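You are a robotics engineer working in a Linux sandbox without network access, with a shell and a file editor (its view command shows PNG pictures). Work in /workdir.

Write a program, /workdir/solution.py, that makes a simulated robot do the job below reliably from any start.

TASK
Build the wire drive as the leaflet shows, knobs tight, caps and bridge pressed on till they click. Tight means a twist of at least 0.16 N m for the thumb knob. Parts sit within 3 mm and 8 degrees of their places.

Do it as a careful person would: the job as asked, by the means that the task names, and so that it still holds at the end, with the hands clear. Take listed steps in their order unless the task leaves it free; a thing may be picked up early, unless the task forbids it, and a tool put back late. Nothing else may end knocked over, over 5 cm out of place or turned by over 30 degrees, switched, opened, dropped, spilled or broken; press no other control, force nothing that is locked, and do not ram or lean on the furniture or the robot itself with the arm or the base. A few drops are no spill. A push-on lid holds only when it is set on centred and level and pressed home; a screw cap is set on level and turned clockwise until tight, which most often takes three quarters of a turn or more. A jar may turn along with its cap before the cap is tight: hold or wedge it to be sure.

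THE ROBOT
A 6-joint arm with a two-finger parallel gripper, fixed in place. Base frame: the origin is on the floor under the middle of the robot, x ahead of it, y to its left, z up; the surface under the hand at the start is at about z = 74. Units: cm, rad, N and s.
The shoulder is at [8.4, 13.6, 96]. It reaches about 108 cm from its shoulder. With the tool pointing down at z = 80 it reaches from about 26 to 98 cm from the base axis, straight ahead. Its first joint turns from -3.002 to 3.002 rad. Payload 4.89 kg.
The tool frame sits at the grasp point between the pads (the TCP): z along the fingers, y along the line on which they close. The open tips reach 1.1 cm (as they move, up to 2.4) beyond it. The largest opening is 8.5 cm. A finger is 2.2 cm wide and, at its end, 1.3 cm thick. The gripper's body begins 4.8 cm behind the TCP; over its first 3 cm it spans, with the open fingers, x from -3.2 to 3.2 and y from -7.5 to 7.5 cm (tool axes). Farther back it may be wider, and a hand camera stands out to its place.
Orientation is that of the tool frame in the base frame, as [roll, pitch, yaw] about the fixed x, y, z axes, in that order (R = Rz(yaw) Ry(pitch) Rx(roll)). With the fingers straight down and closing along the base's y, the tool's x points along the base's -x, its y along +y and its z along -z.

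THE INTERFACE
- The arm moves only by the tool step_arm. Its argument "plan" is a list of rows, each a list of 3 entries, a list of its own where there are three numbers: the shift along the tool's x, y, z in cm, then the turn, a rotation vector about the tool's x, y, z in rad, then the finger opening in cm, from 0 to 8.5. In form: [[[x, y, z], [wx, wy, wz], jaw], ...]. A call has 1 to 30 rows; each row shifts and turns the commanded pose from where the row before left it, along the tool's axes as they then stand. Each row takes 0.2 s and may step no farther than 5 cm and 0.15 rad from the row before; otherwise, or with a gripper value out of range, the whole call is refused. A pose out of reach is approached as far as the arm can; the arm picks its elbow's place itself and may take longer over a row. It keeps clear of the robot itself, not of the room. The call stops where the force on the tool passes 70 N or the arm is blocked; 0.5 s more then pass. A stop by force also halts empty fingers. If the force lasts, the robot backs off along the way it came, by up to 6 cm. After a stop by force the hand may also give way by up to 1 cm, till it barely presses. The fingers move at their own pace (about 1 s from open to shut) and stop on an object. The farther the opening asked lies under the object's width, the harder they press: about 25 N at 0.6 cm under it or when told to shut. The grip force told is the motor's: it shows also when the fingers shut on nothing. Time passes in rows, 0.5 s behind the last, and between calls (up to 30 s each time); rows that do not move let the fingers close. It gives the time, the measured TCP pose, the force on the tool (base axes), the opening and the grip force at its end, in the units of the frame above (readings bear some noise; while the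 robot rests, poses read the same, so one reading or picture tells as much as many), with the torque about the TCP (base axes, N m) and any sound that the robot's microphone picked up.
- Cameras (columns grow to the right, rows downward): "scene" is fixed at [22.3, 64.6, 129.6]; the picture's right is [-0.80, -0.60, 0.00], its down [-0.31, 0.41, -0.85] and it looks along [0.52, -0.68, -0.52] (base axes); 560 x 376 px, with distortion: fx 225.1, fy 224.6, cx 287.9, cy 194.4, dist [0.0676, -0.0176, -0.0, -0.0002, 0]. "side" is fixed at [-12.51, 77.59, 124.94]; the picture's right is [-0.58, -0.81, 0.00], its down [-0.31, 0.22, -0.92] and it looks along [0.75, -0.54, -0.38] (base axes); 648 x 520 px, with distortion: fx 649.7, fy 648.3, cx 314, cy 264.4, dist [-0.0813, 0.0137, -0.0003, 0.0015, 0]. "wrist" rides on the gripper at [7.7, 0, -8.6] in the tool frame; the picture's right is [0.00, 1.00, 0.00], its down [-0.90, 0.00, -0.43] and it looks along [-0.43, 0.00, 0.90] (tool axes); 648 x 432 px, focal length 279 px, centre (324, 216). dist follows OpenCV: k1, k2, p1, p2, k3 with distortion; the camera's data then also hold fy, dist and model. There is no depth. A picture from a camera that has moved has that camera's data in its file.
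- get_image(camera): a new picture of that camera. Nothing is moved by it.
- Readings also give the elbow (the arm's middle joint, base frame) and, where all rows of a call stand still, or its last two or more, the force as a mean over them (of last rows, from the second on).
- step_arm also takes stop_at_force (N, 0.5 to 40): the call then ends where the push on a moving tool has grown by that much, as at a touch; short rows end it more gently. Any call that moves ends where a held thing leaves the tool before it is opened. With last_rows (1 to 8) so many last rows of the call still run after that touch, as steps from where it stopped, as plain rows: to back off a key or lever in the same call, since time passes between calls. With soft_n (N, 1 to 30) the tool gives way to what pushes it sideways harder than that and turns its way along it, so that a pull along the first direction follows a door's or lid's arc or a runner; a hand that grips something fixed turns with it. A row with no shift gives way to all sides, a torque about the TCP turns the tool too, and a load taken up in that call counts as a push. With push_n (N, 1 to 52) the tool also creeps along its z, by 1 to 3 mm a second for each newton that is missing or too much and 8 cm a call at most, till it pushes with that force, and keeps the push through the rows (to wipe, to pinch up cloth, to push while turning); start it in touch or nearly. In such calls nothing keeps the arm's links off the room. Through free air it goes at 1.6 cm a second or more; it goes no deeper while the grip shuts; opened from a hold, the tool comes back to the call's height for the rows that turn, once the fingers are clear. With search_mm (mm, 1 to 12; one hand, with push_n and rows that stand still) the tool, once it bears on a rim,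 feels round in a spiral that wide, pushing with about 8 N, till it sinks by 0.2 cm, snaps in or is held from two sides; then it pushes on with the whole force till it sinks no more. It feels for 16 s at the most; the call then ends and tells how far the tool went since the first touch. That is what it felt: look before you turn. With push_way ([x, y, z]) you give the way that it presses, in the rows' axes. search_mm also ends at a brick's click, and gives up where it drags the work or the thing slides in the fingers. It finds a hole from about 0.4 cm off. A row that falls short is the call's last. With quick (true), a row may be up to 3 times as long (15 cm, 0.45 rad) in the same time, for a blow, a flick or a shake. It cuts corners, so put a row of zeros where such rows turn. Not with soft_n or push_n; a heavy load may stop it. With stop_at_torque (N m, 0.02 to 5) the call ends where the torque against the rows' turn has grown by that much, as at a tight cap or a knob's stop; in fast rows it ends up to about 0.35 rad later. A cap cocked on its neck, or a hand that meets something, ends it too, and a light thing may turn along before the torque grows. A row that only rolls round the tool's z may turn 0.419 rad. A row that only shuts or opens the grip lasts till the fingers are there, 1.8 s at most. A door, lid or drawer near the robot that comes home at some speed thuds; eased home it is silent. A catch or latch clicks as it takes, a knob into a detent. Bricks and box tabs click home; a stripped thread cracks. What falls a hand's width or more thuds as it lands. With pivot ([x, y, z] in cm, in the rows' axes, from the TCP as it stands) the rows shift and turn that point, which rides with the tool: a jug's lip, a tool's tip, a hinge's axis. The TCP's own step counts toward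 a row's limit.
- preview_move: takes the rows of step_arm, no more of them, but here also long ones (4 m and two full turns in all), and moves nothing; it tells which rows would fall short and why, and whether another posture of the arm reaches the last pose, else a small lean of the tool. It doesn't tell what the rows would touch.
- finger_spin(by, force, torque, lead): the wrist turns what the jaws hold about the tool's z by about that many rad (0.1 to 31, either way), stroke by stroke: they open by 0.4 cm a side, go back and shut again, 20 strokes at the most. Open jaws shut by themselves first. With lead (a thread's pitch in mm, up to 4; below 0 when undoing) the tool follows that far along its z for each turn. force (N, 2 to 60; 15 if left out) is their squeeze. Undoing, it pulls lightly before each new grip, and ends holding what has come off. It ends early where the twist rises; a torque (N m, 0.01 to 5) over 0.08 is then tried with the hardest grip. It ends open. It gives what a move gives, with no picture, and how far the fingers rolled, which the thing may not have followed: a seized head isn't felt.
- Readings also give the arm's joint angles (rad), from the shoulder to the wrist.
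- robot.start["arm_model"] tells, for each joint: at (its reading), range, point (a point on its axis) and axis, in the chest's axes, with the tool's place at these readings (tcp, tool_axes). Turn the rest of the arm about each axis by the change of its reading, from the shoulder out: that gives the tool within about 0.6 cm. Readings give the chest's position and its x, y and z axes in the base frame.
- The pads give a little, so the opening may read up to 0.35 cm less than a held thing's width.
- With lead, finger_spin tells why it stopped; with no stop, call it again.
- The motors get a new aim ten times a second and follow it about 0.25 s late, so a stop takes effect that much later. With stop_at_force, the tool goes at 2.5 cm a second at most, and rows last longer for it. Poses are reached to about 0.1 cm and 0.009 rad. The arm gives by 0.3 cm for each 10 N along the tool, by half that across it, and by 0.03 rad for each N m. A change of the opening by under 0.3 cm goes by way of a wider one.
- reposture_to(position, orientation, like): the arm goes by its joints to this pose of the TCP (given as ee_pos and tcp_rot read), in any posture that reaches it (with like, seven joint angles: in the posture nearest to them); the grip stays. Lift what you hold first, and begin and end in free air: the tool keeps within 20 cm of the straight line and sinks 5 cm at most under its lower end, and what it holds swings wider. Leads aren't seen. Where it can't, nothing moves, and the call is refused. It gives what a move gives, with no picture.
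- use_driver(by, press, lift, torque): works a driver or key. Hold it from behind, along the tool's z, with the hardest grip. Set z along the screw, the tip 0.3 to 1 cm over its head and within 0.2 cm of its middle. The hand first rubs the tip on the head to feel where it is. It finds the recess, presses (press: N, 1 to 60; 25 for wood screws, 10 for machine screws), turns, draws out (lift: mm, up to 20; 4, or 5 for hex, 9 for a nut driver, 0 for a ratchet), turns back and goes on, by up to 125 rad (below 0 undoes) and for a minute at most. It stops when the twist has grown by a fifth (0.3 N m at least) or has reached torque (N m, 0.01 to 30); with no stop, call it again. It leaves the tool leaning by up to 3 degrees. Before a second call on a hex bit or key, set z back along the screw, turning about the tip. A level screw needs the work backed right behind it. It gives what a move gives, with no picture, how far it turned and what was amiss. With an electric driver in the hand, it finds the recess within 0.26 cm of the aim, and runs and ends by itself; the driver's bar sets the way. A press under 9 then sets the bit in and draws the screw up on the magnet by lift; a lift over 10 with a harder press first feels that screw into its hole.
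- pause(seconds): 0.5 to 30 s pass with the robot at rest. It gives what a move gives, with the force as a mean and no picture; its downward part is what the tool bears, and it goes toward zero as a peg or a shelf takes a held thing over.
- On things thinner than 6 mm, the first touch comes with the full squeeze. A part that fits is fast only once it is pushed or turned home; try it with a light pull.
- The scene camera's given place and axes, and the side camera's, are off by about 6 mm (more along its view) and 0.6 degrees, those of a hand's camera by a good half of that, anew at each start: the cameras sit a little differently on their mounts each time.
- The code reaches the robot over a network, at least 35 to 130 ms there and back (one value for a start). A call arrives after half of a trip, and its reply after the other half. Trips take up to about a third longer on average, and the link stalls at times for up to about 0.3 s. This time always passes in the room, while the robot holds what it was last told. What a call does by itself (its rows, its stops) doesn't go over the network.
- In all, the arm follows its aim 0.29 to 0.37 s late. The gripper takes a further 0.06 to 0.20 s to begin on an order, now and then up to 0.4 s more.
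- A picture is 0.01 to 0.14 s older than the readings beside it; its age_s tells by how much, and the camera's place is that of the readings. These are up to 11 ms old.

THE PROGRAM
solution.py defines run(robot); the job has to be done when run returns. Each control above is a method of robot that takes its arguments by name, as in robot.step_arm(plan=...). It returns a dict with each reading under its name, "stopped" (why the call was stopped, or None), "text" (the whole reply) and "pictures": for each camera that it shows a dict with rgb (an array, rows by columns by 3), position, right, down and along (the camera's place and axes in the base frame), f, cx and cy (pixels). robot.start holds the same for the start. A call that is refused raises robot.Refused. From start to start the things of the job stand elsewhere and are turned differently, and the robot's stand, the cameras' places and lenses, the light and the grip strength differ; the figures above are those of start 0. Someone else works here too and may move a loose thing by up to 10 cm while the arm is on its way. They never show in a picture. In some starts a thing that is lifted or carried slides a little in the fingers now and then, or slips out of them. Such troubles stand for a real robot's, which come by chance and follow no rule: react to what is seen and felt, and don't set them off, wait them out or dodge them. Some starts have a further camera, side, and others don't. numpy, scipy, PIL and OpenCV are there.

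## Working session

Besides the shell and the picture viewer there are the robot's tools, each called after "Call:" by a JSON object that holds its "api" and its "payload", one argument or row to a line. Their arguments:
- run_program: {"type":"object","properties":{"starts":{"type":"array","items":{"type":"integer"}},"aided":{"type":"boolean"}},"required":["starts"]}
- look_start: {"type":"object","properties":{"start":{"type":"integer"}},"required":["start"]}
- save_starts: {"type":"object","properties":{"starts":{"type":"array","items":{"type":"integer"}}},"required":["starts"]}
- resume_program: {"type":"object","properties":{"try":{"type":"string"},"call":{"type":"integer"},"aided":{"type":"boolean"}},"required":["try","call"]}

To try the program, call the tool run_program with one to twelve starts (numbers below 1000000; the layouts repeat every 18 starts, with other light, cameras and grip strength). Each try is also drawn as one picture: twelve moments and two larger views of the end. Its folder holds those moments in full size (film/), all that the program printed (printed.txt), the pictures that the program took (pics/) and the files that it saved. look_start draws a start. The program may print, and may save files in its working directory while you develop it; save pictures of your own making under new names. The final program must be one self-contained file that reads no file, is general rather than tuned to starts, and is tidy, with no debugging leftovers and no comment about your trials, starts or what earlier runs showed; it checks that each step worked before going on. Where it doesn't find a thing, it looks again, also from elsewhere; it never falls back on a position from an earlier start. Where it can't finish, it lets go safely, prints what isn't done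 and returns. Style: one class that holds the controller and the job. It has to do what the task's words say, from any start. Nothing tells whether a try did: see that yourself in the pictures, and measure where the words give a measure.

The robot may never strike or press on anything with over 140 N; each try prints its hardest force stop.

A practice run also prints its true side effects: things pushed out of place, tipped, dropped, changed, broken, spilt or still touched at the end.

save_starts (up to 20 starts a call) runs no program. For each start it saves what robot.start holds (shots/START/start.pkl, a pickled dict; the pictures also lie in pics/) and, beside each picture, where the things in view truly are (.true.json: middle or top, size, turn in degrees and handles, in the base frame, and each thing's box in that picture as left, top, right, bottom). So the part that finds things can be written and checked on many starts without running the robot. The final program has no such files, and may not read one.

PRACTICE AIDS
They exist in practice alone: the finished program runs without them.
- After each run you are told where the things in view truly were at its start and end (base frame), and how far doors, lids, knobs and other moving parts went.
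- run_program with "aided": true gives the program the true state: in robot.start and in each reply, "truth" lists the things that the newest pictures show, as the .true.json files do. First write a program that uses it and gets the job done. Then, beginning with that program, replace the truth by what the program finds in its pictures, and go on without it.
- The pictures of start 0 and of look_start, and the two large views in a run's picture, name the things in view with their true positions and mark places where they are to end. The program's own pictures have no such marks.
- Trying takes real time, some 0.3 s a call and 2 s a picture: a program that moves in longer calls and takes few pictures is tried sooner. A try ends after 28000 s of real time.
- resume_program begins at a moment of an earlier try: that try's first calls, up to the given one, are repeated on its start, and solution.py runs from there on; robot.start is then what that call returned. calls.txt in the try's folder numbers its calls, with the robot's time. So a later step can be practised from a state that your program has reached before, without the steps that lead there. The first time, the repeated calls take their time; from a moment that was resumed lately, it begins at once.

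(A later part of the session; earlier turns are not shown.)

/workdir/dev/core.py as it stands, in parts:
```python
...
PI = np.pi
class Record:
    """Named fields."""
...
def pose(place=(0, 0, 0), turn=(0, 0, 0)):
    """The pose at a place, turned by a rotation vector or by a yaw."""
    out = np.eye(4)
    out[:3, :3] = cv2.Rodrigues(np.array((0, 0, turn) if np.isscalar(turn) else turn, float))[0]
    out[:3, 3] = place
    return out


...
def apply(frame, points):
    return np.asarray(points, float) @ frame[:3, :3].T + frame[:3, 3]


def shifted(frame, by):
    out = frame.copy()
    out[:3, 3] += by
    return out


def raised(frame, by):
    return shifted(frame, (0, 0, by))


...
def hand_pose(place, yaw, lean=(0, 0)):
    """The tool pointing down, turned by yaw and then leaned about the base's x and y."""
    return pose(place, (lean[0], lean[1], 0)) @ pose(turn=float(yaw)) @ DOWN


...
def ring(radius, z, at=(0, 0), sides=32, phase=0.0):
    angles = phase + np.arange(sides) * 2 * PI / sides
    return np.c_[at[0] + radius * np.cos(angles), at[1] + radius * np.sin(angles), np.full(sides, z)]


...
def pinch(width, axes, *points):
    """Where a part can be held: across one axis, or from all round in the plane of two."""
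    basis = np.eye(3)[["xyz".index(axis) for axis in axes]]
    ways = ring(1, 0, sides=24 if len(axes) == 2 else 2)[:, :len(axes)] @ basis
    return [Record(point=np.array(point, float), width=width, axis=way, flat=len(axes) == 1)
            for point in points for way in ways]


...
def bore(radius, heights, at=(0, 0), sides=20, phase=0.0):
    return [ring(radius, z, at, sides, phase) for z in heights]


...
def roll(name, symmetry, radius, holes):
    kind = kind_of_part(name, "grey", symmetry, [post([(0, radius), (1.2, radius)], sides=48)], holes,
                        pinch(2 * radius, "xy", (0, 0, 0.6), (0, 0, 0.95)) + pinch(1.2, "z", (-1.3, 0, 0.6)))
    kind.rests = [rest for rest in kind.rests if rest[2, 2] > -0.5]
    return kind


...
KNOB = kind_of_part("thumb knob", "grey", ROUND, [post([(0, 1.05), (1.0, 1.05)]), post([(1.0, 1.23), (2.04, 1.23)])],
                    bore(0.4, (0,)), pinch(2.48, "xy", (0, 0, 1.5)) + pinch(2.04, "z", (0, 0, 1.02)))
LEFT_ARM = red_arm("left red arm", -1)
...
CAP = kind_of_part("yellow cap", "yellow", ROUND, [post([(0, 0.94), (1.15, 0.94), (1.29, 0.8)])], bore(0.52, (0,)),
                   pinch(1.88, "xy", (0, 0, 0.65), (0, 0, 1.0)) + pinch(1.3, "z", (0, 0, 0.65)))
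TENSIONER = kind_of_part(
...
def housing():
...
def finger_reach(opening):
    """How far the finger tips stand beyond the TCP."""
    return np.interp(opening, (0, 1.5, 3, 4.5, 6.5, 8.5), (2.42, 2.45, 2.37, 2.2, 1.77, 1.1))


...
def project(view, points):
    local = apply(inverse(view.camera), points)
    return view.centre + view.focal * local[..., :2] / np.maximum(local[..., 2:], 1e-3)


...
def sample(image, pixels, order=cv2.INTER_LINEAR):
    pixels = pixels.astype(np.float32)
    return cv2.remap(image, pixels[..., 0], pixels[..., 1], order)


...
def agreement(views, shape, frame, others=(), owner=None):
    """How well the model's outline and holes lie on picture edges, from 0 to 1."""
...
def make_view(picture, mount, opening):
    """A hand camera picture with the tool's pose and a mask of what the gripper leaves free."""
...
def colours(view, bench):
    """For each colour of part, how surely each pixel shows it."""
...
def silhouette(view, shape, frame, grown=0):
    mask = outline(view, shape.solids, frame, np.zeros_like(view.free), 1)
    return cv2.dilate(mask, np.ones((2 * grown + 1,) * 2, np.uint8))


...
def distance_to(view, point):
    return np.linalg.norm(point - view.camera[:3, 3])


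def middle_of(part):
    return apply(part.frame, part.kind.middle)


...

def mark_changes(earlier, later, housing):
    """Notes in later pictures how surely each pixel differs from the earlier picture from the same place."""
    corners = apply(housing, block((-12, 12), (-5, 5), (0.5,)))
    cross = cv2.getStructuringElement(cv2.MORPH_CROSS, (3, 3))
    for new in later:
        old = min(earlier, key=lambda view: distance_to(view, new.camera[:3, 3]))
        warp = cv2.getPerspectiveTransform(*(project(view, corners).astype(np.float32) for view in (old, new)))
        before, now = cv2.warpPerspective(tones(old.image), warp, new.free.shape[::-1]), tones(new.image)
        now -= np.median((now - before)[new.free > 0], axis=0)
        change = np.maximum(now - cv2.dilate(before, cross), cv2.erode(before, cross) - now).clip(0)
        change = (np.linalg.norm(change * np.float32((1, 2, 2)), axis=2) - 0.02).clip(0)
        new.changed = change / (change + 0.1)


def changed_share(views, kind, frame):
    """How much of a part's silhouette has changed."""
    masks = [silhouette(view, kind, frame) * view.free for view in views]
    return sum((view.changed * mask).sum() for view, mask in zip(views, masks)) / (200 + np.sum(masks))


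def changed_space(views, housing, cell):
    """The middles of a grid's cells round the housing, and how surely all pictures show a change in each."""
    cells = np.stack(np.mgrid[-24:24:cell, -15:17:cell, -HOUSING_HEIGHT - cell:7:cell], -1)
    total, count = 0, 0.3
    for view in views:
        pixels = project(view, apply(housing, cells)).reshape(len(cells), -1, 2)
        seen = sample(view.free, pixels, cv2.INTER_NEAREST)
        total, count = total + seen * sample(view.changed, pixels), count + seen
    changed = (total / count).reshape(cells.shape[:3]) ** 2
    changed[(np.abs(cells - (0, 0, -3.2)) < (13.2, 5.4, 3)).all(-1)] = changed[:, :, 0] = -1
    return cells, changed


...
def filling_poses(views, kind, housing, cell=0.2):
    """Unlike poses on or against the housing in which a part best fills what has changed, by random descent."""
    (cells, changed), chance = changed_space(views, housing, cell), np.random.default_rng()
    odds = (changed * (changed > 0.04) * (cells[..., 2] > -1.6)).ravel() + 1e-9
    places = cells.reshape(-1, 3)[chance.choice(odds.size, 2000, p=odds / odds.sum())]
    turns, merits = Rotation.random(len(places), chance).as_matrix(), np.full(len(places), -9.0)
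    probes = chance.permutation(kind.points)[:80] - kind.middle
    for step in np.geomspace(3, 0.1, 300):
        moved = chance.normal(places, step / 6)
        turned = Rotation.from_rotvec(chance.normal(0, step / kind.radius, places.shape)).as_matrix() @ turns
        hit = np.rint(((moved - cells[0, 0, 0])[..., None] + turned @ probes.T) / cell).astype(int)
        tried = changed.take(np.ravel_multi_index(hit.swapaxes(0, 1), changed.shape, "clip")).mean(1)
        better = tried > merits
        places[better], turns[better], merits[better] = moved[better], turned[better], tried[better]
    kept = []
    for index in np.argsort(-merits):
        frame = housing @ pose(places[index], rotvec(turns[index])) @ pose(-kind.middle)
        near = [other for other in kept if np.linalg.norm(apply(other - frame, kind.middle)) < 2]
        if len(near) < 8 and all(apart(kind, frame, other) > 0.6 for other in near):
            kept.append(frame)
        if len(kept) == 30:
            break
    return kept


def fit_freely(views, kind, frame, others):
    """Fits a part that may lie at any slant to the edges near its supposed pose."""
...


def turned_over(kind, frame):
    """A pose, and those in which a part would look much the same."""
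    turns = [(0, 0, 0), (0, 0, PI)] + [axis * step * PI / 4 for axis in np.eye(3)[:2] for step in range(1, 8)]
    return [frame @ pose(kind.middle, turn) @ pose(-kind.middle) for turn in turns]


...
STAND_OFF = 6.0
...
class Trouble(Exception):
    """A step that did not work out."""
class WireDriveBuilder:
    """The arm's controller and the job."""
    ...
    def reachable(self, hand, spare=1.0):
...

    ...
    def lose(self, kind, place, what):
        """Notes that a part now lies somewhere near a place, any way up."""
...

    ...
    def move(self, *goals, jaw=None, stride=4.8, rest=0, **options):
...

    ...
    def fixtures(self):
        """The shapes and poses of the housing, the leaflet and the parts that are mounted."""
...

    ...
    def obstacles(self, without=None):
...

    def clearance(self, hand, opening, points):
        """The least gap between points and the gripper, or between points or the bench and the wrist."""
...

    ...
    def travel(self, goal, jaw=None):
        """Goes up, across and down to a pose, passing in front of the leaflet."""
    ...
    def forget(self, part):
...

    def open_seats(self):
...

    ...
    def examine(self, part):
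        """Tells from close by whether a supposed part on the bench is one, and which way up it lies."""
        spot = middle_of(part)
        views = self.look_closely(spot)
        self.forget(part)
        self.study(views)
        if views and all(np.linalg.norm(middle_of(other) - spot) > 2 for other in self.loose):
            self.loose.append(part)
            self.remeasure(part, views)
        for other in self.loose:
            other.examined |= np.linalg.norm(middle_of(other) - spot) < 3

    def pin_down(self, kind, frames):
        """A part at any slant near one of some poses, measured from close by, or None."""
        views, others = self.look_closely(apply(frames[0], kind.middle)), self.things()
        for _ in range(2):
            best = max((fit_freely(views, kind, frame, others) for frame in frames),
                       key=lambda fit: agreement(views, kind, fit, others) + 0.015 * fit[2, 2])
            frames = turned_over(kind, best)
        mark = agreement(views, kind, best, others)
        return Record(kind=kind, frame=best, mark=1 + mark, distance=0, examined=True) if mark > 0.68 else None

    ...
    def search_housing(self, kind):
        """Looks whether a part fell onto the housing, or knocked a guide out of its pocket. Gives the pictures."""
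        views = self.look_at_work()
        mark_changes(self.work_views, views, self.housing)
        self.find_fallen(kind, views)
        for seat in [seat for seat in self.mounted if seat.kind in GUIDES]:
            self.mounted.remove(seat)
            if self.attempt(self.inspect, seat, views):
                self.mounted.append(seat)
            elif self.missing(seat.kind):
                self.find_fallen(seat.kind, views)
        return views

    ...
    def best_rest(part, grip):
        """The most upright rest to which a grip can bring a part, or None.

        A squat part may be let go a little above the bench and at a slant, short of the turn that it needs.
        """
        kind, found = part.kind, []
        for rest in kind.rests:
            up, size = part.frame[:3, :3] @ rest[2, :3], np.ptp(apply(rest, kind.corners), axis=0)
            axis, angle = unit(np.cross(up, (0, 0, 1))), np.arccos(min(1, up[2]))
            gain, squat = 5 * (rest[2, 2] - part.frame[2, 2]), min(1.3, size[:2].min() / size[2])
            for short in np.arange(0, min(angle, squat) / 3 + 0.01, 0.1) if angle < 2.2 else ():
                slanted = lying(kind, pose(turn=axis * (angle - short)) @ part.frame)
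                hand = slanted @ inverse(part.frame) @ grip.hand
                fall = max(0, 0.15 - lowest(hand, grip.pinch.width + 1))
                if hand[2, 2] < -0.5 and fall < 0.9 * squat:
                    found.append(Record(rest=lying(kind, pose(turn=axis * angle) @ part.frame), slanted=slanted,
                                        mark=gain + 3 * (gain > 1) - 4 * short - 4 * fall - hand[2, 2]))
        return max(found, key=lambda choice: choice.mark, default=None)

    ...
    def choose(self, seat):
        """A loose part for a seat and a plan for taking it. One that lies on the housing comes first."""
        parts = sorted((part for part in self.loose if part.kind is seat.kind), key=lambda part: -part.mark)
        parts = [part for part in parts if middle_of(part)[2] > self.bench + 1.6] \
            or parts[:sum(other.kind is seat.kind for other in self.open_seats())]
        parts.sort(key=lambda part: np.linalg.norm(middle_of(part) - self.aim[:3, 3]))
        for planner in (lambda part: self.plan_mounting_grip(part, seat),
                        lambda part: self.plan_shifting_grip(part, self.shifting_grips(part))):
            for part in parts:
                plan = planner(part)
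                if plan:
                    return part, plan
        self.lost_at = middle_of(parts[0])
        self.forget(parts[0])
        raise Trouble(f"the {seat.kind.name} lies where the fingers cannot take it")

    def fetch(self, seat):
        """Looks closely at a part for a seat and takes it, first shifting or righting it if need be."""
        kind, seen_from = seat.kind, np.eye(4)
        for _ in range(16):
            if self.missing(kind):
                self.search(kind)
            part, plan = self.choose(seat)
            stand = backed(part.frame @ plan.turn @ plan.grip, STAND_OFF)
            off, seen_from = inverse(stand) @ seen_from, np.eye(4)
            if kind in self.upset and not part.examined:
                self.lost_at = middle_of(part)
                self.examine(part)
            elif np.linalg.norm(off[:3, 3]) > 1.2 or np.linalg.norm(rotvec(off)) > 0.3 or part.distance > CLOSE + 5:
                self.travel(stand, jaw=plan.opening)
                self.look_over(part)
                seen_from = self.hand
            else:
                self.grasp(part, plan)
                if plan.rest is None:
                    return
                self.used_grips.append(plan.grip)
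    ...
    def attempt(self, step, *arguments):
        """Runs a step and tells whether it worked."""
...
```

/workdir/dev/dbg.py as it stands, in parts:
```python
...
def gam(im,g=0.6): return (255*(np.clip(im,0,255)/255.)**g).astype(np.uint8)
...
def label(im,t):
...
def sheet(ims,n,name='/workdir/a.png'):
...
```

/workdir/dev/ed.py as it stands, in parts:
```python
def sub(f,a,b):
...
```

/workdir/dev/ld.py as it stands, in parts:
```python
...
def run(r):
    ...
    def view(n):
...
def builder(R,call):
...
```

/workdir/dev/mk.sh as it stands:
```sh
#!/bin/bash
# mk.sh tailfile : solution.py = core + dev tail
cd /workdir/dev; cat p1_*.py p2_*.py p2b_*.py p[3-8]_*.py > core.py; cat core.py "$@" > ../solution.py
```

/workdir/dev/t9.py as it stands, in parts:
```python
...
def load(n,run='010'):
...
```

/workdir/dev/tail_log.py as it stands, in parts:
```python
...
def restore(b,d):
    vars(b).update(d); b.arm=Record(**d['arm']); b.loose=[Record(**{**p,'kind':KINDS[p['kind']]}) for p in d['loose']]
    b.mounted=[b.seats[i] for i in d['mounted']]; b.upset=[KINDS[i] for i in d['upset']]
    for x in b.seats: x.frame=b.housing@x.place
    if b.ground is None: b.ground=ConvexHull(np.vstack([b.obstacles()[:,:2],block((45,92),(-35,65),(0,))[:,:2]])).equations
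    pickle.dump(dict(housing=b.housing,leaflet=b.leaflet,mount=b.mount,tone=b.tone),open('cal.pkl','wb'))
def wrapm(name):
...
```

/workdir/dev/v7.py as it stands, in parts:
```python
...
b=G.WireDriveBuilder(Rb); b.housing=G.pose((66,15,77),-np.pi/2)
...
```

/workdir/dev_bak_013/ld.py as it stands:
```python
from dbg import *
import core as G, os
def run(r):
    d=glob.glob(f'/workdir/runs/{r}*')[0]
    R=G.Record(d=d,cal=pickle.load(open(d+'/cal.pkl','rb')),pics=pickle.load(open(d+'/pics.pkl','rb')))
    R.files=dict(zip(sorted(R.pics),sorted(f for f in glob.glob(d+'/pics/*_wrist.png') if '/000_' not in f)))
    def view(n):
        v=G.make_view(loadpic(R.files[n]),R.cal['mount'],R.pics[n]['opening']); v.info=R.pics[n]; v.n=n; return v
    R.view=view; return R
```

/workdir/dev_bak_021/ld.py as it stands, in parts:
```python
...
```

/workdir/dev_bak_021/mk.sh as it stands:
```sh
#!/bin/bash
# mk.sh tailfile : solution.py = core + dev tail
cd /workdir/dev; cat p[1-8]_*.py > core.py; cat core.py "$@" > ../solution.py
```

```bash
cd /workdir/dev; cat mkresume.py tail_resume.py v7.py; sed -n '296,304p;340,346p' ../runs/022_start91/calls.txt | cut -c1-200
```

```text
import sys,pickle,glob,os,base64,numpy as np
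sys.path.insert(0,'/workdir/dev')
d=glob.glob(f'/workdir/runs/{sys.argv[1]}*')[0]; call=int(sys.argv[2]); nseats=int(sys.argv[3])
if os.path.exists(d+'/snaps.pkl'): raw=pickle.load(open(d+'/snaps.pkl','rb'))[call]
else:
    import core as G
    class Rb: start=pickle.load(open('/workdir/shots/0/start.pkl','rb'))
    c=pickle.load(open(d+'/cal.pkl','rb'))
    raw=pickle.dumps({**c,'bench':c['housing'][2,3]-3,'ground':None,'arm':vars(G.WireDriveBuilder(Rb).arm),'loose':[],'mounted':list(range(int(sys.argv[4]))),**eval(sys.argv[5])})
open('/workdir/dev/tail_resume.py','w').write(f"""
import base64
WireDriveBuilder.measure_arm=lambda b,start: None
def MAIN(b):
    restore(b,pickle.loads(base64.b64decode({base64.b64encode(raw)!r}))); b.robot.n={call}
    for seat in b.open_seats()[:{nseats}]:
        for _ in range({os.environ.get('TRIES',3)}):
            if b.attempt(b.mount_part,seat): break
            b.attempt(b.recover,seat)
""")

import base64
WireDriveBuilder.measure_arm=lambda b,start: None
def MAIN(b):
    restore(b,pickle.loads(base64.b64decode(b'gASVfAQAAAAAAAB9lCiMB2hvdXNpbmeUjBZudW1weS5fY29yZS5tdWx0aWFycmF5lIwMX3JlY29uc3RydWN0lJOUjAVudW1weZSMB25kYXJyYXmUk5RLAIWUQwFilIeUUpQoSwFLBEsEhpRoBYwFZHR5cGWUk5SMAmY4lImIh5RSlChLA4wBPJROTk5K/////0r/////SwB0lGKJQ4BzSZQ6tGNEv9M/EZj//+8/AAAAAAAAAABzTD5A7DNTQNA/EZj//++/NEmUOrRjRL8AAAAAAAAAADCoA2cF7y1AAAAAAAAAAAAAAAAAAAAAAP7//////+8/kkZy+mc8U0AAAAAAAAAAAAAAAAAAAAAAAAAAAAAAAAAAAAAAAADwP5R0lGKMB2xlYWZsZXSUaARoB0sAhZRoCYeUUpQoSwFLBEsEhpRoEYlDgIjElgxKCpo/D794zFn97z8AAAAAAAAAANUS9pbnUVhADb94zFn977+IxJYMSgqaPwAAAAAAAAAAvIysfvXR+D8AAAAAAAAAAAAAAAAAAAAAAAAAAAAA8D8AAAAAAIBSQAAAAAAAAAAAAAAAAAAAAAAAAAAAAAAAAAAAAAAAAPA/lHSUYowFbW91bnSUaARoB0sAhZRoCYeUUpQoSwFLBEsEhpRoEYlDgMBYQiL5/+8/aGTMzcndYr8sjpO8bUZSv/v60QwVDNO/P8z+7M/YYj8Y3kq49f/vP1cSKcUYZmG/Fj0qt8iF0D8w4SPn61pSP61XhVGzYGE/4Zck9/n/7z/LKlrFgHrLPwAAAAAAAAAAAAAAAAAAAAAAAAAAAAAAAAAAAAAAAPA/lHSUYowEdG9uZZRoBGgHSwCFlGgJh5RSlChLAUsDhZRoDowCZjSUiYiHlFKUKEsDaBJOTk5K/////0r/////SwB0lGKJQwxGN5dAwBpgPRBvhb6UdJRijAViZW5jaJRoAowGc2NhbGFylJOUaA6MAmY4lImIh5RSlChLA2gSTk5OSv////9K/////0sAdJRiQwiSRnL6Z3xSQJSGlFKUjAZncm91bmSUTowDYXJtlH2UKIwEYmFzZZRoBGgHSwCFlGgJh5RSlChLAUsDhZRoNIlDGArXo3A9ChhAexSuR+F6hD8fhetRuP5XQJR0lGKMBm9mZnNldJRoMWg0Qwg23jjg1c0qQJSGlFKUjAVwbGFuZZRoMWg0QwjozeFa7WHmP5SGlFKUjAV1cHBlcpRoMWg0QwjyI2tmbD9FQJSGlFKUjARmb3JllGgxaDRDCEGNwSkOmkNAlIaUUpSMBXdyaXN0lGgxaDRDCJxe9vsn/iNAlIaUUp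SMBGhhbmSUaDFoNEMIstyxS1I2OECUhpRSlHWMBWxvb3NllF2UjAdtb3VudGVklF2UKEsASwFLAksDSwRLBUsGSwdljAdsb3N0X2F0lGgEaAdLAIWUaAmHlFKUKEsBSwOFlGg0iUMYUrgeheuxVUD2KFyPwvUTQJqZmZmZqVVAlHSUYowFdXBzZXSUXZRLBmGMA2phd5RHAAAAAAAAAAB1Lg=='))); b.robot.n=268
    for seat in b.open_seats()[:1]:
        for _ in range(1):
            if b.attempt(b.mount_part,seat): break
            b.attempt(b.recover,seat)
import sys,time; sys.path.insert(0,'/workdir/dev')
import core as G, numpy as np, pickle
np.set_printoptions(suppress=True,precision=2)
st=pickle.load(open('/workdir/shots/0/start.pkl','rb'))
class Rb: start=st
b=G.WireDriveBuilder(Rb); b.housing=G.pose((66,15,77),-np.pi/2)
for k in G.KINDS:
    if k in (G.OUTLET,G.PRESSURE_ROLL,G.LEFT_ARM): continue
    for r in k.rests[1:]:
        t=time.time(); out=[]
        for yaw in (0.3,1.9,3.4):
            part=G.Record(kind=k,frame=G.pose((60,-20,74),yaw)@r); p=b.plan_shifting_grip(part,b.shifting_grips(part))
            h=p.slanted@p.grip
            out.append(f"w{p.width} tip{G.apply(p.grip,(0,0,G.finger_reach(p.width)))} lean{np.arccos(-(part.frame@p.grip)[2,2]):.2f}>{np.arccos(-h[2,2]):.2f} up{p.slanted[2,:3]} fall{max(0,.15-G.lowest(h,p.width+1)):.2f}")
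        print(k.name[:8],r[2,:3],' | '.join(dict.fromkeys(out)),round(time.time()-t))
296 893.6 s step_arm
297 893.6 s get_image
298 898.3 s step_arm
299 898.4 s get_image
300 912.8 s step_arm
301 915.5 s step_arm
302 917.5 s step_arm
303 918.9 s step_arm
304 920.4 s step_arm
340 1070.5 s get_image
341 1085.5 s step_arm
342 1088.3 s step_arm
343 1089.2 s step_arm
344 1091.2 s step_arm
345 1092.6 s step_arm
346 1094.1 s step_arm
```

```bash
cd /workdir/dev; cat > x2.py <<'EOF'
from ld import *
R=run('022_start91'); ns=[n for n in sorted(R.pics) if 270<n<346]; ims=[]
for n in ns:
    T=[t for t in R.pics[n]['truth'] if t['name']=='thumb knob' and t['centre'][2]<77]
    if not T: continue
    v=R.view(n); t=T[0]; d=G.distance_to(v,np.array(t['centre']))
    if d<23:
        p=G.project(v,np.array(t['centre'])); x,y=int(np.clip(p[0]-60,0,528)),int(np.clip(p[1]-45,0,342))
        ims.append(label(cv2.resize(gam(v.image,0.7)[y:y+90,x:x+120,::-1].copy(),None,fx=2,fy=2),f"{n} {t['centre'][:2]} {t['yaw']}"))
sheet(ims[:15],5)
EOF
python x2.py
```

```text
(no output)
```

View /workdir/a.png

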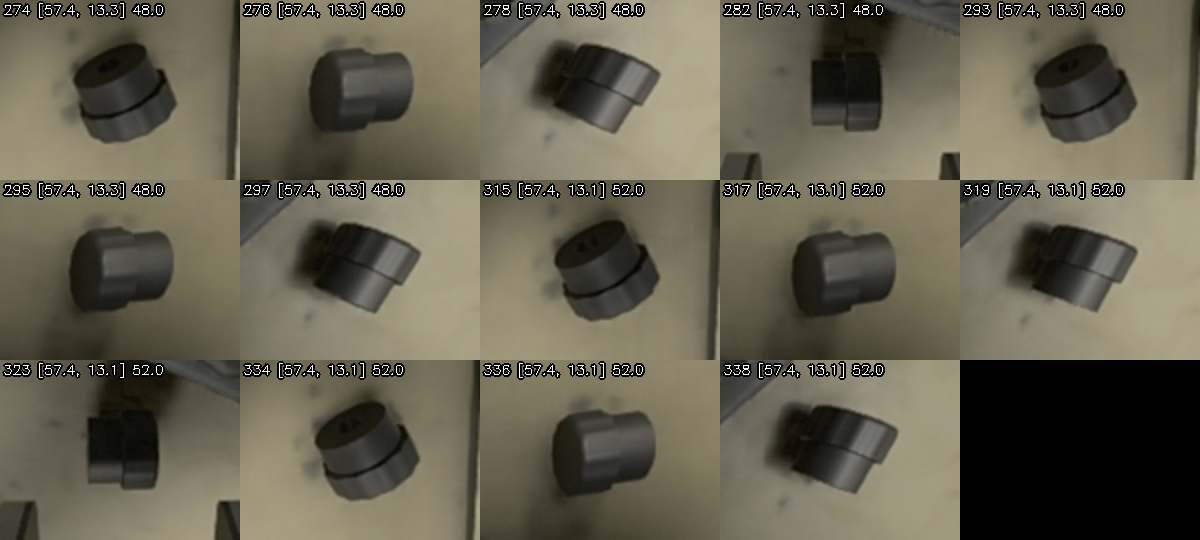

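```bash
cd /workdir/dev; python - <<'EOF'
from ed import *
sub('p1_geom.py','pinch(1.2, "z", (-1.3, 0, 0.6))','pinch(1.2, "z", *ring(1.4, 0.6, sides=8))')
sub('p1_geom.py','''                    bore(0.4, (0,)), pinch(2.48, "xy", (0, 0, 1.5)) + pinch(2.04, "z", (0, 0, 1.02)))''','''                    bore(0.4, (0,)), pinch(2.48, "xy", (0, 0, 1.5), (0, 0, 1.15))
                    + pinch(2.04, "z", (0, 0, 1.02), *ring(0.7, 1.02, sides=8)))''')
sub('p1_geom.py''',''' + pinch(1.3, "z", (0, 0, 0.65)))''','''
                   + pinch(1.3, "z", (0, 0, 0.65), *ring(0.65, 0.65, sides=8)))''')
sub('p2b_fallen.py','''def mark_changes(earlier, later, housing):
    """Notes in later pictures how surely each pixel differs from the earlier picture from the same place."""''','''def mark_changes(earlier, later, housing):
    """Notes in later pictures how surely each pixel differs from the earlier picture from the same place."""''')
sub('p2b_fallen.py','''def changed_share(views, kind, frame):
    """How much of a part's silhouette has changed."""
    masks = [silhouette(view, kind, frame) * view.free for view in views]
    return sum((view.changed * mask).sum() for view, mask in zip(views, masks)) / (200 + np.sum(masks))


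def changed_space(views, housing, cell):''','''def changed_to(view, kind):
    """How surely each pixel has changed to the colour of a part."""
    return view.changed * (0.2 + 0.8 * view.colours[kind.colour])


def changed_share(views, kind, frame):
    """How much of a part's silhouette has changed to its colour."""
    masks = [silhouette(view, kind, frame) * view.free for view in views]
    return sum((changed_to(view, kind) * mask).sum() for view, mask in zip(views, masks)) / (200 + np.sum(masks))


def changed_space(views, kind, housing, cell):''')
sub('p2b_fallen.py','sample(view.changed, pixels)','sample(changed_to(view, kind), pixels)')
sub('p2b_fallen.py','changed_space(views, housing, cell), np','changed_space(views, kind, housing, cell), np')
sub('p2b_fallen.py','''def turned_over(kind, frame):''','''def fit_any_way(views, kind, frames, others):
    """The best fit of a part near some poses, or turned over from there; in a tie the upright one."""
    for _ in range(2):
        best = max((fit_freely(views, kind, frame, others) for frame in frames),
                   key=lambda fit: agreement(views, kind, fit, others) + 0.015 * fit[2, 2])
        frames = turned_over(kind, best)
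    return best


def turned_over(kind, frame):''')
sub('p4_look.py','''        for _ in range(2):
            best = max((fit_freely(views, kind, frame, others) for frame in frames),
                       key=lambda fit: agreement(views, kind, fit, others) + 0.015 * fit[2, 2])
            frames = turned_over(kind, best)
        mark = agreement(views, kind, best, others)
        return Record(kind=kind, frame=best,''','''        frame = fit_any_way(views, kind, frames, others)
        mark = agreement(views, kind, frame, others)
        return Record(kind=kind, frame=frame,''')
sub('p4_look.py','''            other.examined |= np.linalg.norm(middle_of(other) - spot) < 3
''','''            if np.linalg.norm(middle_of(other) - spot) < 3:
                other.examined = True
                if other.kind.symmetry > 2 and abs(other.frame[2, 2]) < 0.5:
                    other.frame = fit_any_way(views, other.kind, turned_over(other.kind, other.frame), self.fixtures())
''')
sub('p4_look.py','''        mark_changes(self.work_views, views, self.housing)
''','''        mark_changes(self.work_views, views, self.housing)
        for view in views:
            view.colours = colours(view, self.tone)
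''')
sub('p6_mount.py','''        self.mounted.append(seat)
        self.work_views, self.used_grips = views, []
''','''        if seat is self.open_seats()[0]:
            self.work_views = views
        self.mounted.append(seat)
        self.used_grips = []
''')
sub('p5_pick.py','np.arccos(min(1, up[2]))','np.arccos(np.clip(up[2], -1, 1))')
sub('p5_pick.py','''        self.lost_at = middle_of(parts[0])
        self.forget(parts[0])
        raise Trouble(f"the {seat.kind.name} lies where the fingers cannot take it")
''','''        self.forget(parts[0])
        if parts[0].examined:
            self.nudge(parts[0])
        self.lose(seat.kind, middle_of(parts[0]), "lay where the fingers could not take it")

    def nudge(self, part):
        """Drags a hemmed-in part toward free space, under the tips of the shut fingers."""
        points, own = self.obstacles(), apply(part.frame, part.kind.points)
        tree, chance, drags = KDTree(points), np.random.default_rng(), []
        tops, body = own[own[:, 2] > own[:, 2].max() - 0.1], own[own[:, 2] > own[:, 2].min() + 0.3][::4]
        for top, way in zip(chance.choice(tops, 400), chance.choice(ring(3, 0), 400)):
            hand = hand_pose(top + (0, 0, finger_reach(0) - 0.1), chance.uniform(-PI, PI))
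            steps = np.outer(np.linspace(0, 1, 7), way)
            if self.reachable(raised(hand, STAND_OFF)) and self.reachable(shifted(hand, way)) \\
                    and all(self.clearance(shifted(hand, step), 0, points) > 0.1 for step in steps[::2]):
                drags.append((sum((tree.query(body + step)[0] < 0.25).sum() for step in steps), hand, way))
        if drags:
            _, hand, way = min(drags, key=lambda drag: drag[0])
            self.travel(raised(hand, 1.5), jaw=0)
            self.move(raised(hand, -0.5), stride=0.15, stop_at_force=3)
            self.move(shifted(self.aim, way - (0, 0, 0.15)), stride=0.3, stop_at_force=10)
            self.move(raised(self.aim, 3), stride=1)
''')
sub('tail_log.py',"""    for x in b.seats: x.frame=b.housing@x.place
    if b.ground""","""    for x in b.seats: x.frame=b.housing@x.place
    b.work_views=[make_view(p,b.mount,0) for p in d['work']]
    if b.ground""")
EOF
bash mk.sh tail_log.py
cat > mkresume.py <<'EOF'
import sys,os,base64,zlib
from ld import *
R=run(sys.argv[1]); call=int(sys.argv[2]); nseats=int(sys.argv[3])
d=pickle.loads(pickle.load(open(R.d+'/snaps.pkl','rb'))[call]); d['work']=[R.view(n).picture|{'n':n} for n in d['work']]
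raw=zlib.compress(pickle.dumps(d))
open('/workdir/dev/tail_resume.py','w').write(f"""
import base64,zlib
WireDriveBuilder.measure_arm=lambda b,start: None
def MAIN(b):
    restore(b,pickle.loads(zlib.decompress(base64.b64decode({base64.b64encode(raw)!r})))); b.robot.n={call}
    want=len(b.mounted)+{nseats}
    for _ in range({os.environ.get('TRIES',5)}):
        if len(b.mounted)>=want or not b.open_seats(): break
        seat=b.open_seats()[0]
        if not b.attempt(b.mount_part,seat): b.attempt(b.recover,seat)
""")
EOF
cat > x3.py <<'EOF'
from ld import *
from core import *
import time
R=run('022_start91'); b=builder(R,263); 
for ns in ((274,276,278,280),(293,295,297,299),(315,317,319,321)):
    V=[R.view(n) for n in ns]; b.loose=[]; b.look_closely=lambda s:V; t=time.time()
    b.examine(Record(kind=KNOB,frame=pose((57.5,13,74))@KNOB.rests[1],examined=False,distance=30,mark=1))
    for p in b.loose: print(short if 0 else p.kind.name,middle_of(p).round(2),p.frame[:3,2].round(2),round(agreement(V,p.kind,p.frame),2),round(time.time()-t))
EOF
python x3.py; python v7.py
```

```text
inlet gu [ 0. -1.  0.] w2.4 tip[-0.   -0.48  1.81] lean0.64>0.93 up[-0. -0.  1.] fall0.00 | w2.4 tip[-0.   -0.48  1.81] lean0.64>0.93 up[0. 0. 1.] fall0.00 | w2.4 tip[ 0.   -0.55  1.84] lean0.80>0.77 up[0. 0. 1.] fall0.00 7
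inlet gu [0. 1. 0.] w2.4 tip[0.   0.55 1.84] lean0.80>0.77 up[0. 0. 1.] fall0.00 | w2.4 tip[-0.    0.55  1.84] lean0.80>0.77 up[-0. -0.  1.] fall0.00 | w2.4 tip[-0.    0.48  1.81] lean0.64>0.93 up[-0. -0.  1.] fall0.00 6
inlet gu [-0.  0. -1.] w2.4 tip[-0.    0.34  1.18] lean0.64>0.93 up[0. 1. 0.] fall0.04 | w2.4 tip[0.   0.34 1.18] lean0.64>0.93 up[0. 1. 0.] fall0.04 | w2.4 tip[ 0.   -0.34  1.18] lean0.64>0.93 up[ 0. -1.  0.] fall0.04 13
middle g [ 0. -1.  0.] w1.6 tip[-0.   -0.48  1.81] lean0.64>0.93 up[-0. -0.  1.] fall0.00 | w1.6 tip[-0.   -0.48  1.81] lean0.64>0.93 up[0. 0. 1.] fall0.00 | w1.6 tip[ 0.   -0.55  1.84] lean0.80>0.77 up[0. 0. 1.] fall0.00 6
middle g [0. 1. 0.] w1.6 tip[0.   0.55 1.84] lean0.80>0.77 up[0. 0. 1.] fall0.00 | w1.6 tip[0.   0.55 1.84] lean0.80>0.77 up[-0. -0.  1.] fall0.00 | w1.6 tip[-0.    0.48  1.81] lean0.64>0.93 up[-0. -0.  1.] fall0.00 6
middle g [-0.  0. -1.] w1.6 tip[-0.   -0.33  1.07] lean0.80>0.77 up[-0. -1.  0.] fall0.00 | w1.6 tip[ 0.   -0.33  1.07] lean0.80>0.77 up[-0. -1.  0.] fall0.00 | w1.6 tip[-0.   -0.33  1.07] lean0.80>0.77 up[ 0. -1.  0.] fall0.00 13
drive ro [-1.  0.  0.] w3.94 tip[0.92 0.   0.72] lean0.80>0.67 up[-0.1 -0.   1. ] fall0.00 | w3.94 tip[ 0.94 -0.    0.87] lean0.64>0.93 up[ 0. -0.  1.] fall0.06 12
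thumb kn [-0.  0. -1.] w2.48 tip[ 0.53 -0.    0.91] lean0.96>0.59 up[-1.   -0.   -0.02] fall0.00 | w2.48 tip[ 0.07 -0.    1.28] lean0.48>0.97 up[-0.99  0.   -0.12] fall0.00 14
thumb kn [-0.98  0.    0.18] w2.48 tip[ 0.31 -0.    1.17] lean0.64>0.75 up[ 0. -0.  1.] fall0.00 | w2.48 tip[ 0.48 -0.    1.13] lean0.48>0.91 up[0. 0. 1.] fall0.00 13
right re [ 0. -1.  0.] w0.98 tip[ 3.2  -0.08  1.72] lean0.64>0.93 up[-0. -0.  1.] fall0.00 | w0.98 tip[ 3.2  -0.08  1.72] lean0.64>0.93 up[0. 0. 1.] fall0.00 | w0.98 tip[ 3.2  -0.16  1.63] lean0.80>0.77 up[0. 0. 1.] fall0.00 12
right re [0. 1. 0.] w1.9 tip[7.3  0.2  1.71] lean0.96>0.61 up[0. 0. 1.] fall0.00 | w1.9 tip[7.3  0.2  1.71] lean0.96>0.61 up[-0. -0.  1.] fall0.00 | w1.9 tip[ 7.3  -0.4   2.12] lean0.64>0.93 up[-0. -0.  1.] fall0.00 8
right re [ 0.27 -0.49 -0.83] w2.8 tip[ 4.56 -0.3   1.26] lean0.51>0.51 up[ 0.27 -0.49 -0.83] fall0.00 6
green br [0. 1. 0.] w4.2 tip[0.   0.32 0.42] lean0.96>0.51 up[-0.   0.1  1. ] fall0.00 | w4.2 tip[-0.    0.32  0.42] lean0.96>0.51 up[0.  0.1 1. ] fall0.00 | w4.2 tip[-0.   -0.13  0.76] lean0.48>0.89 up[0.   0.2  0.98] fall0.01 4
green br [ 0. -1.  0.] w4.2 tip[-0.    0.13  0.76] lean0.48>0.89 up[ 0.   -0.2   0.98] fall0.01 | w4.2 tip[0.   0.13 0.76] lean0.48>0.89 up[-0.   -0.2   0.98] fall0.01 | w4.2 tip[ 0.   -0.32  0.42] lean0.96>0.51 up[-0.  -0.1  1. ] fall0.00 5
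green br [-0.  0. -1.] w1.6 tip[1.02 0.   0.64] lean0.80>0.77 up[-1.  0.  0.] fall0.00 | w1.6 tip[-1.02  0.    0.64] lean0.80>0.77 up[ 1. -0.  0.] fall0.00 | w1.6 tip[-1.02  0.    0.64] lean0.80>0.77 up[1. 0. 0.] fall0.00 4
green br [1. 0. 0.] w1.6 tip[-1.15 -0.    1.03] lean0.64>0.93 up[ 0. -0.  1.] fall0.00 | w1.6 tip[-1.15  0.    1.03] lean0.64>0.93 up[-0.  0.  1.] fall0.00 | w1.6 tip[ 0.96 -0.    0.35] lean0.64>0.73 up[ 0.2  -0.    0.98] fall0.00 9
green br [-1.  0.  0.] w1.6 tip[-0.96  0.    0.35] lean0.64>0.73 up[-0.2   0.    0.98] fall0.00 | w1.6 tip[-0.45  0.    1.03] lean0.64>0.93 up[ 0. -0.  1.] fall0.00 9
yellow c [-0.  0. -1.] w1.88 tip[ 0.73 -0.    0.13] lean0.96>0.41 up[-0.98  0.   -0.2 ] fall0.13 | w1.88 tip[0.73 0.   0.13] lean0.96>0.41 up[-0.98  0.   -0.2 ] fall0.13 8
yellow c [-1.  0.  0.] w1.88 tip[ 0.13 -0.    0.93] lean0.48>0.99 up[-0.1 -0.   1. ] fall0.03 | w1.88 tip[ 0.13 -0.    0.93] lean0.48>0.99 up[-0.1  0.   1. ] fall0.03 11
tensione [ 0.04  0.   -1.  ] w1.66 tip[0.35 0.61 0.21] lean0.80>0.36 up[-0.   -0.71 -0.71] fall0.00 | w1.66 tip[ 0.35 -0.61  0.21] lean0.80>0.36 up[-0.    0.71 -0.71] fall0.00 16
tensione [ 0.01 -1.    0.  ] w0.55 tip[5.5  0.14 0.85] lean0.26>0.42 up[-0.02 -0.77  0.63] fall0.00 6
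tensione [ 0.01  1.   -0.  ] w0.55 tip[ 5.5  -0.14  0.85] lean0.26>0.42 up[-0.02  0.77  0.63] fall0.00 6
tensione [-0.    0.71 -0.71] w0.55 tip[ 5.5  -0.26  1.04] lean0.26>0.32 up[ 0.    0.98 -0.2 ] fall0.02 9
tensione [-0.   -0.71 -0.71] w0.55 tip[5.5  0.26 1.04] lean0.26>0.32 up[ 0.   -0.98 -0.2 ] fall0.02 9
tensione [-0.03  0.71  0.71] w0.55 tip[ 5.51 -0.22  0.5 ] lean0.26>0.32 up[-0.01  0.2   0.98] fall0.10 9
tensione [-0.03 -0.71  0.71] w0.55 tip[5.51 0.22 0.5 ] lean0.26>0.32 up[-0.01 -0.2   0.98] fall0.10 9Traceback (most recent call last):
  File "/workdir/dev/x3.py", line 4, in <module>
    R=run('022_start91'); b=builder(R,263);
  File "/workdir/dev/core.py", line 1703, in run
    WireDriveBuilder(robot).build()
    ~~~~~~~~~~~~~~~~^^^^^^^
  File "/workdir/dev/core.py", line 929, in __init__
    self.read(robot.start)
              ^^^^^^^^^^^
AttributeError: 'str' object has no attribute 'start'
```

```bash
cd /workdir/dev; sed -i 's/^from core import \*$/from core import *\nfrom ld import run/' x3.py; python x3.py; python mkresume.py 022_start91 670 1; bash mk.sh tail_log.py tail_resume.py
```

```text
left red arm [73.81 34.29 74.67] [0. 0. 1.] 0.79 15
yellow cap [ 75.12 -17.31  74.74] [0. 0. 1.] 0.94 15
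thumb knob [57.41 13.17 75.13] [ 0.35 -0.93 -0.08] 0.83 15
tensioner [54.07 34.26 74.76] [0. 0. 1.] 0.7 15
pressure roll [64.42 31.25 74.52] [0. 0. 1.] 0.95 15
left red arm [73.83 34.31 74.67] [0. 0. 1.] 0.8 13
yellow cap [ 75.14 -17.31  74.74] [0. 0. 1.] 0.93 13
thumb knob [57.42 13.17 75.12] [ 0.35 -0.93 -0.07] 0.84 13
tensioner [54.09 34.24 74.76] [0. 0. 1.] 0.69 13
pressure roll [64.43 31.25 74.52] [0. 0. 1.] 0.92 13
left red arm [73.83 34.27 74.67] [0. 0. 1.] 0.77 14
yellow cap [ 75.12 -17.31  74.74] [0. 0. 1.] 0.95 14
thumb knob [57.47 13.04 75.1 ] [ 0.42 -0.91 -0.07] 0.83 14
tensioner [54.08 34.28 74.76] [0. 0. 1.] 0.71 14
pressure roll [64.43 31.24 74.52] [0. 0. 1.] 0.91 14
```

Call:
{"api": "resume_program", "payload": {
  "try": "022_start91",
  "call": 670,
  "aided": true
}}

```text
start 91: the program ran to its end; ended at 2237 s after 125 calls; force stops 0; side effects: none; picture: runs/023_start91/film.png
truly, at the start (base frame, cm): inlet guide middle [78.0, 18.2, 75.3], turned -89.0 degrees; middle guide middle [72.9, -12.5, 75.3], turned 163.0 degrees; outlet guide middle [51.7, -25.6, 75.3], turned -123.0 degrees; drive roll middle [62.1, 48.4, 74.6], turned 12.0 degrees; left red arm middle [73.9, 34.7, 75.7], turned 95.0 degrees; pressure roll middle [64.4, 31.3, 74.6], turned 110.0 degrees; tensioner middle [52.7, 33.7, 74.9], turned -68.0 degrees; drive roll middle [52.3, -6.5, 74.6], turned -56.0 degrees; right red arm middle [83.0, -20.4, 75.7], turned -87.0 degrees; pressure roll middle [63.3, -43.8, 74.6], turned -47.0 degrees; tensioner middle [58.2, -37.7, 74.9], turned -96.0 degrees; thumb knob middle [67.8, 55.7, 75.0], turned 135.0 degrees; yellow cap middle [74.0, 17.1, 74.6], turned 114.0 degrees; thumb knob middle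 [49.9, 10.0, 75.0], turned -100.0 degrees; yellow cap middle [75.1, -17.3, 74.6], turned 119.0 degrees; green bridge middle [79.6, 40.2, 74.8], turned -113.0 degrees
truly, at the end (base frame, cm): inlet guide middle [66.8, 15.5, 77.6], turned 152.0 degrees; middle guide middle [66.7, 9.6, 78.5], turned -92.0 degrees; outlet guide middle [66.7, 0.1, 78.3], turned 90.0 degrees; drive roll middle [62.1, 48.4, 74.6], turned 12.0 degrees; left red arm middle [73.9, 34.7, 75.7], turned 95.0 degrees; pressure roll middle [64.4, 31.3, 74.6], turned 110.0 degrees; tensioner middle [52.7, 33.7, 74.9], turned -68.0 degrees; drive roll middle [64.7, 5.5, 78.6], turned -30.0 degrees; right red arm middle [83.0, -20.4, 75.7], turned -87.0 degrees; pressure roll middle [63.3, -43.8, 74.6], turned -47.0 degrees; tensioner middle [58.2, -37.7, 74.9], turned -96.0 degrees; thumb knob middle [67.8, 55.7, 75.0], turned 135.0 degrees; yellow cap middle [74.0, 17.1, 74.6], turned 114.0 degrees; thumb knob middle [49.7, 9.8, 75.0], turned -101.0 degrees; yellow cap middle [53.9, 13.9, 74.6], turned 89.0 degrees; green bridge middle [79.6, 40.2, 74.8], turned -113.0 degrees
the inlet guide is not on its seat
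the middle guide is not on its seat
the yellow cap did not click
the inlet guide lay where the fingers could not take it
the inlet guide lay where the fingers could not take it
the inlet guide lay where the fingers could not take it
the inlet guide lay where the fingers could not take it
```

```bash
cd /workdir; ls; ls dev; wc -l dev/p*.py solution.py; ls runs | tail -20
```

```text
a.png
b.png
dev
dev_bak_013
dev_bak_021
m0.png
m1.png
pics
runs
shots
solution.py
start0
base0.py
base1.py
cal0.py
core.py
dbg.py
ed.py
ev.sh
geo.py
hold.py
ld.py
mk.sh
mkresume.py
o1.txt
o2.txt
p1_geom.py
p2_find.py
p2b_fallen.py
p3_motion.py
p4_look.py
p5_pick.py
p6_mount.py
p8_run.py
st.py
t1.py
t10.py
t11.py
t2.py
t3.py
t4.py
t5.py
t6.py
t7.py
t8.py
t9.py
tail_drop.py
tail_fall.py
tail_log.py
tail_resume.py
tail_survey.py
tail_tumble.py
tail_x1.py
tail_x2.py
tail_x3.py
truth.py
tv.sh
u1.py
u2.py
u3.py
u4.py
u5.py
u6.py
u7.py
u8.py
u9.py
v1.py
v2.py
v3.py
v4.py
v5.py
v6.py
v7.py
w1.py
w2.py
w3.py
w4.py
w5.py
w6.py
w7.py
w8.py
w9.py
x1.py
x2.py
x3.py
    521 dev/p1_geom.py
    291 dev/p2_find.py
     97 dev/p2b_fallen.py
    158 dev/p3_motion.py
    240 dev/p4_look.py
    231 dev/p5_pick.py
    161 dev/p6_mount.py
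      4 dev/p8_run.py
   1810 solution.py
   3513 total
019_start62
019_start64
019_start65
020_start67
020_start68
020_start69
020_start70
021_start80
021_start81
021_start82
021_start83
021_start84
021_start85
021_start86
021_start87
022_start91
022_start92
022_start93
022_start94
023_start91
```

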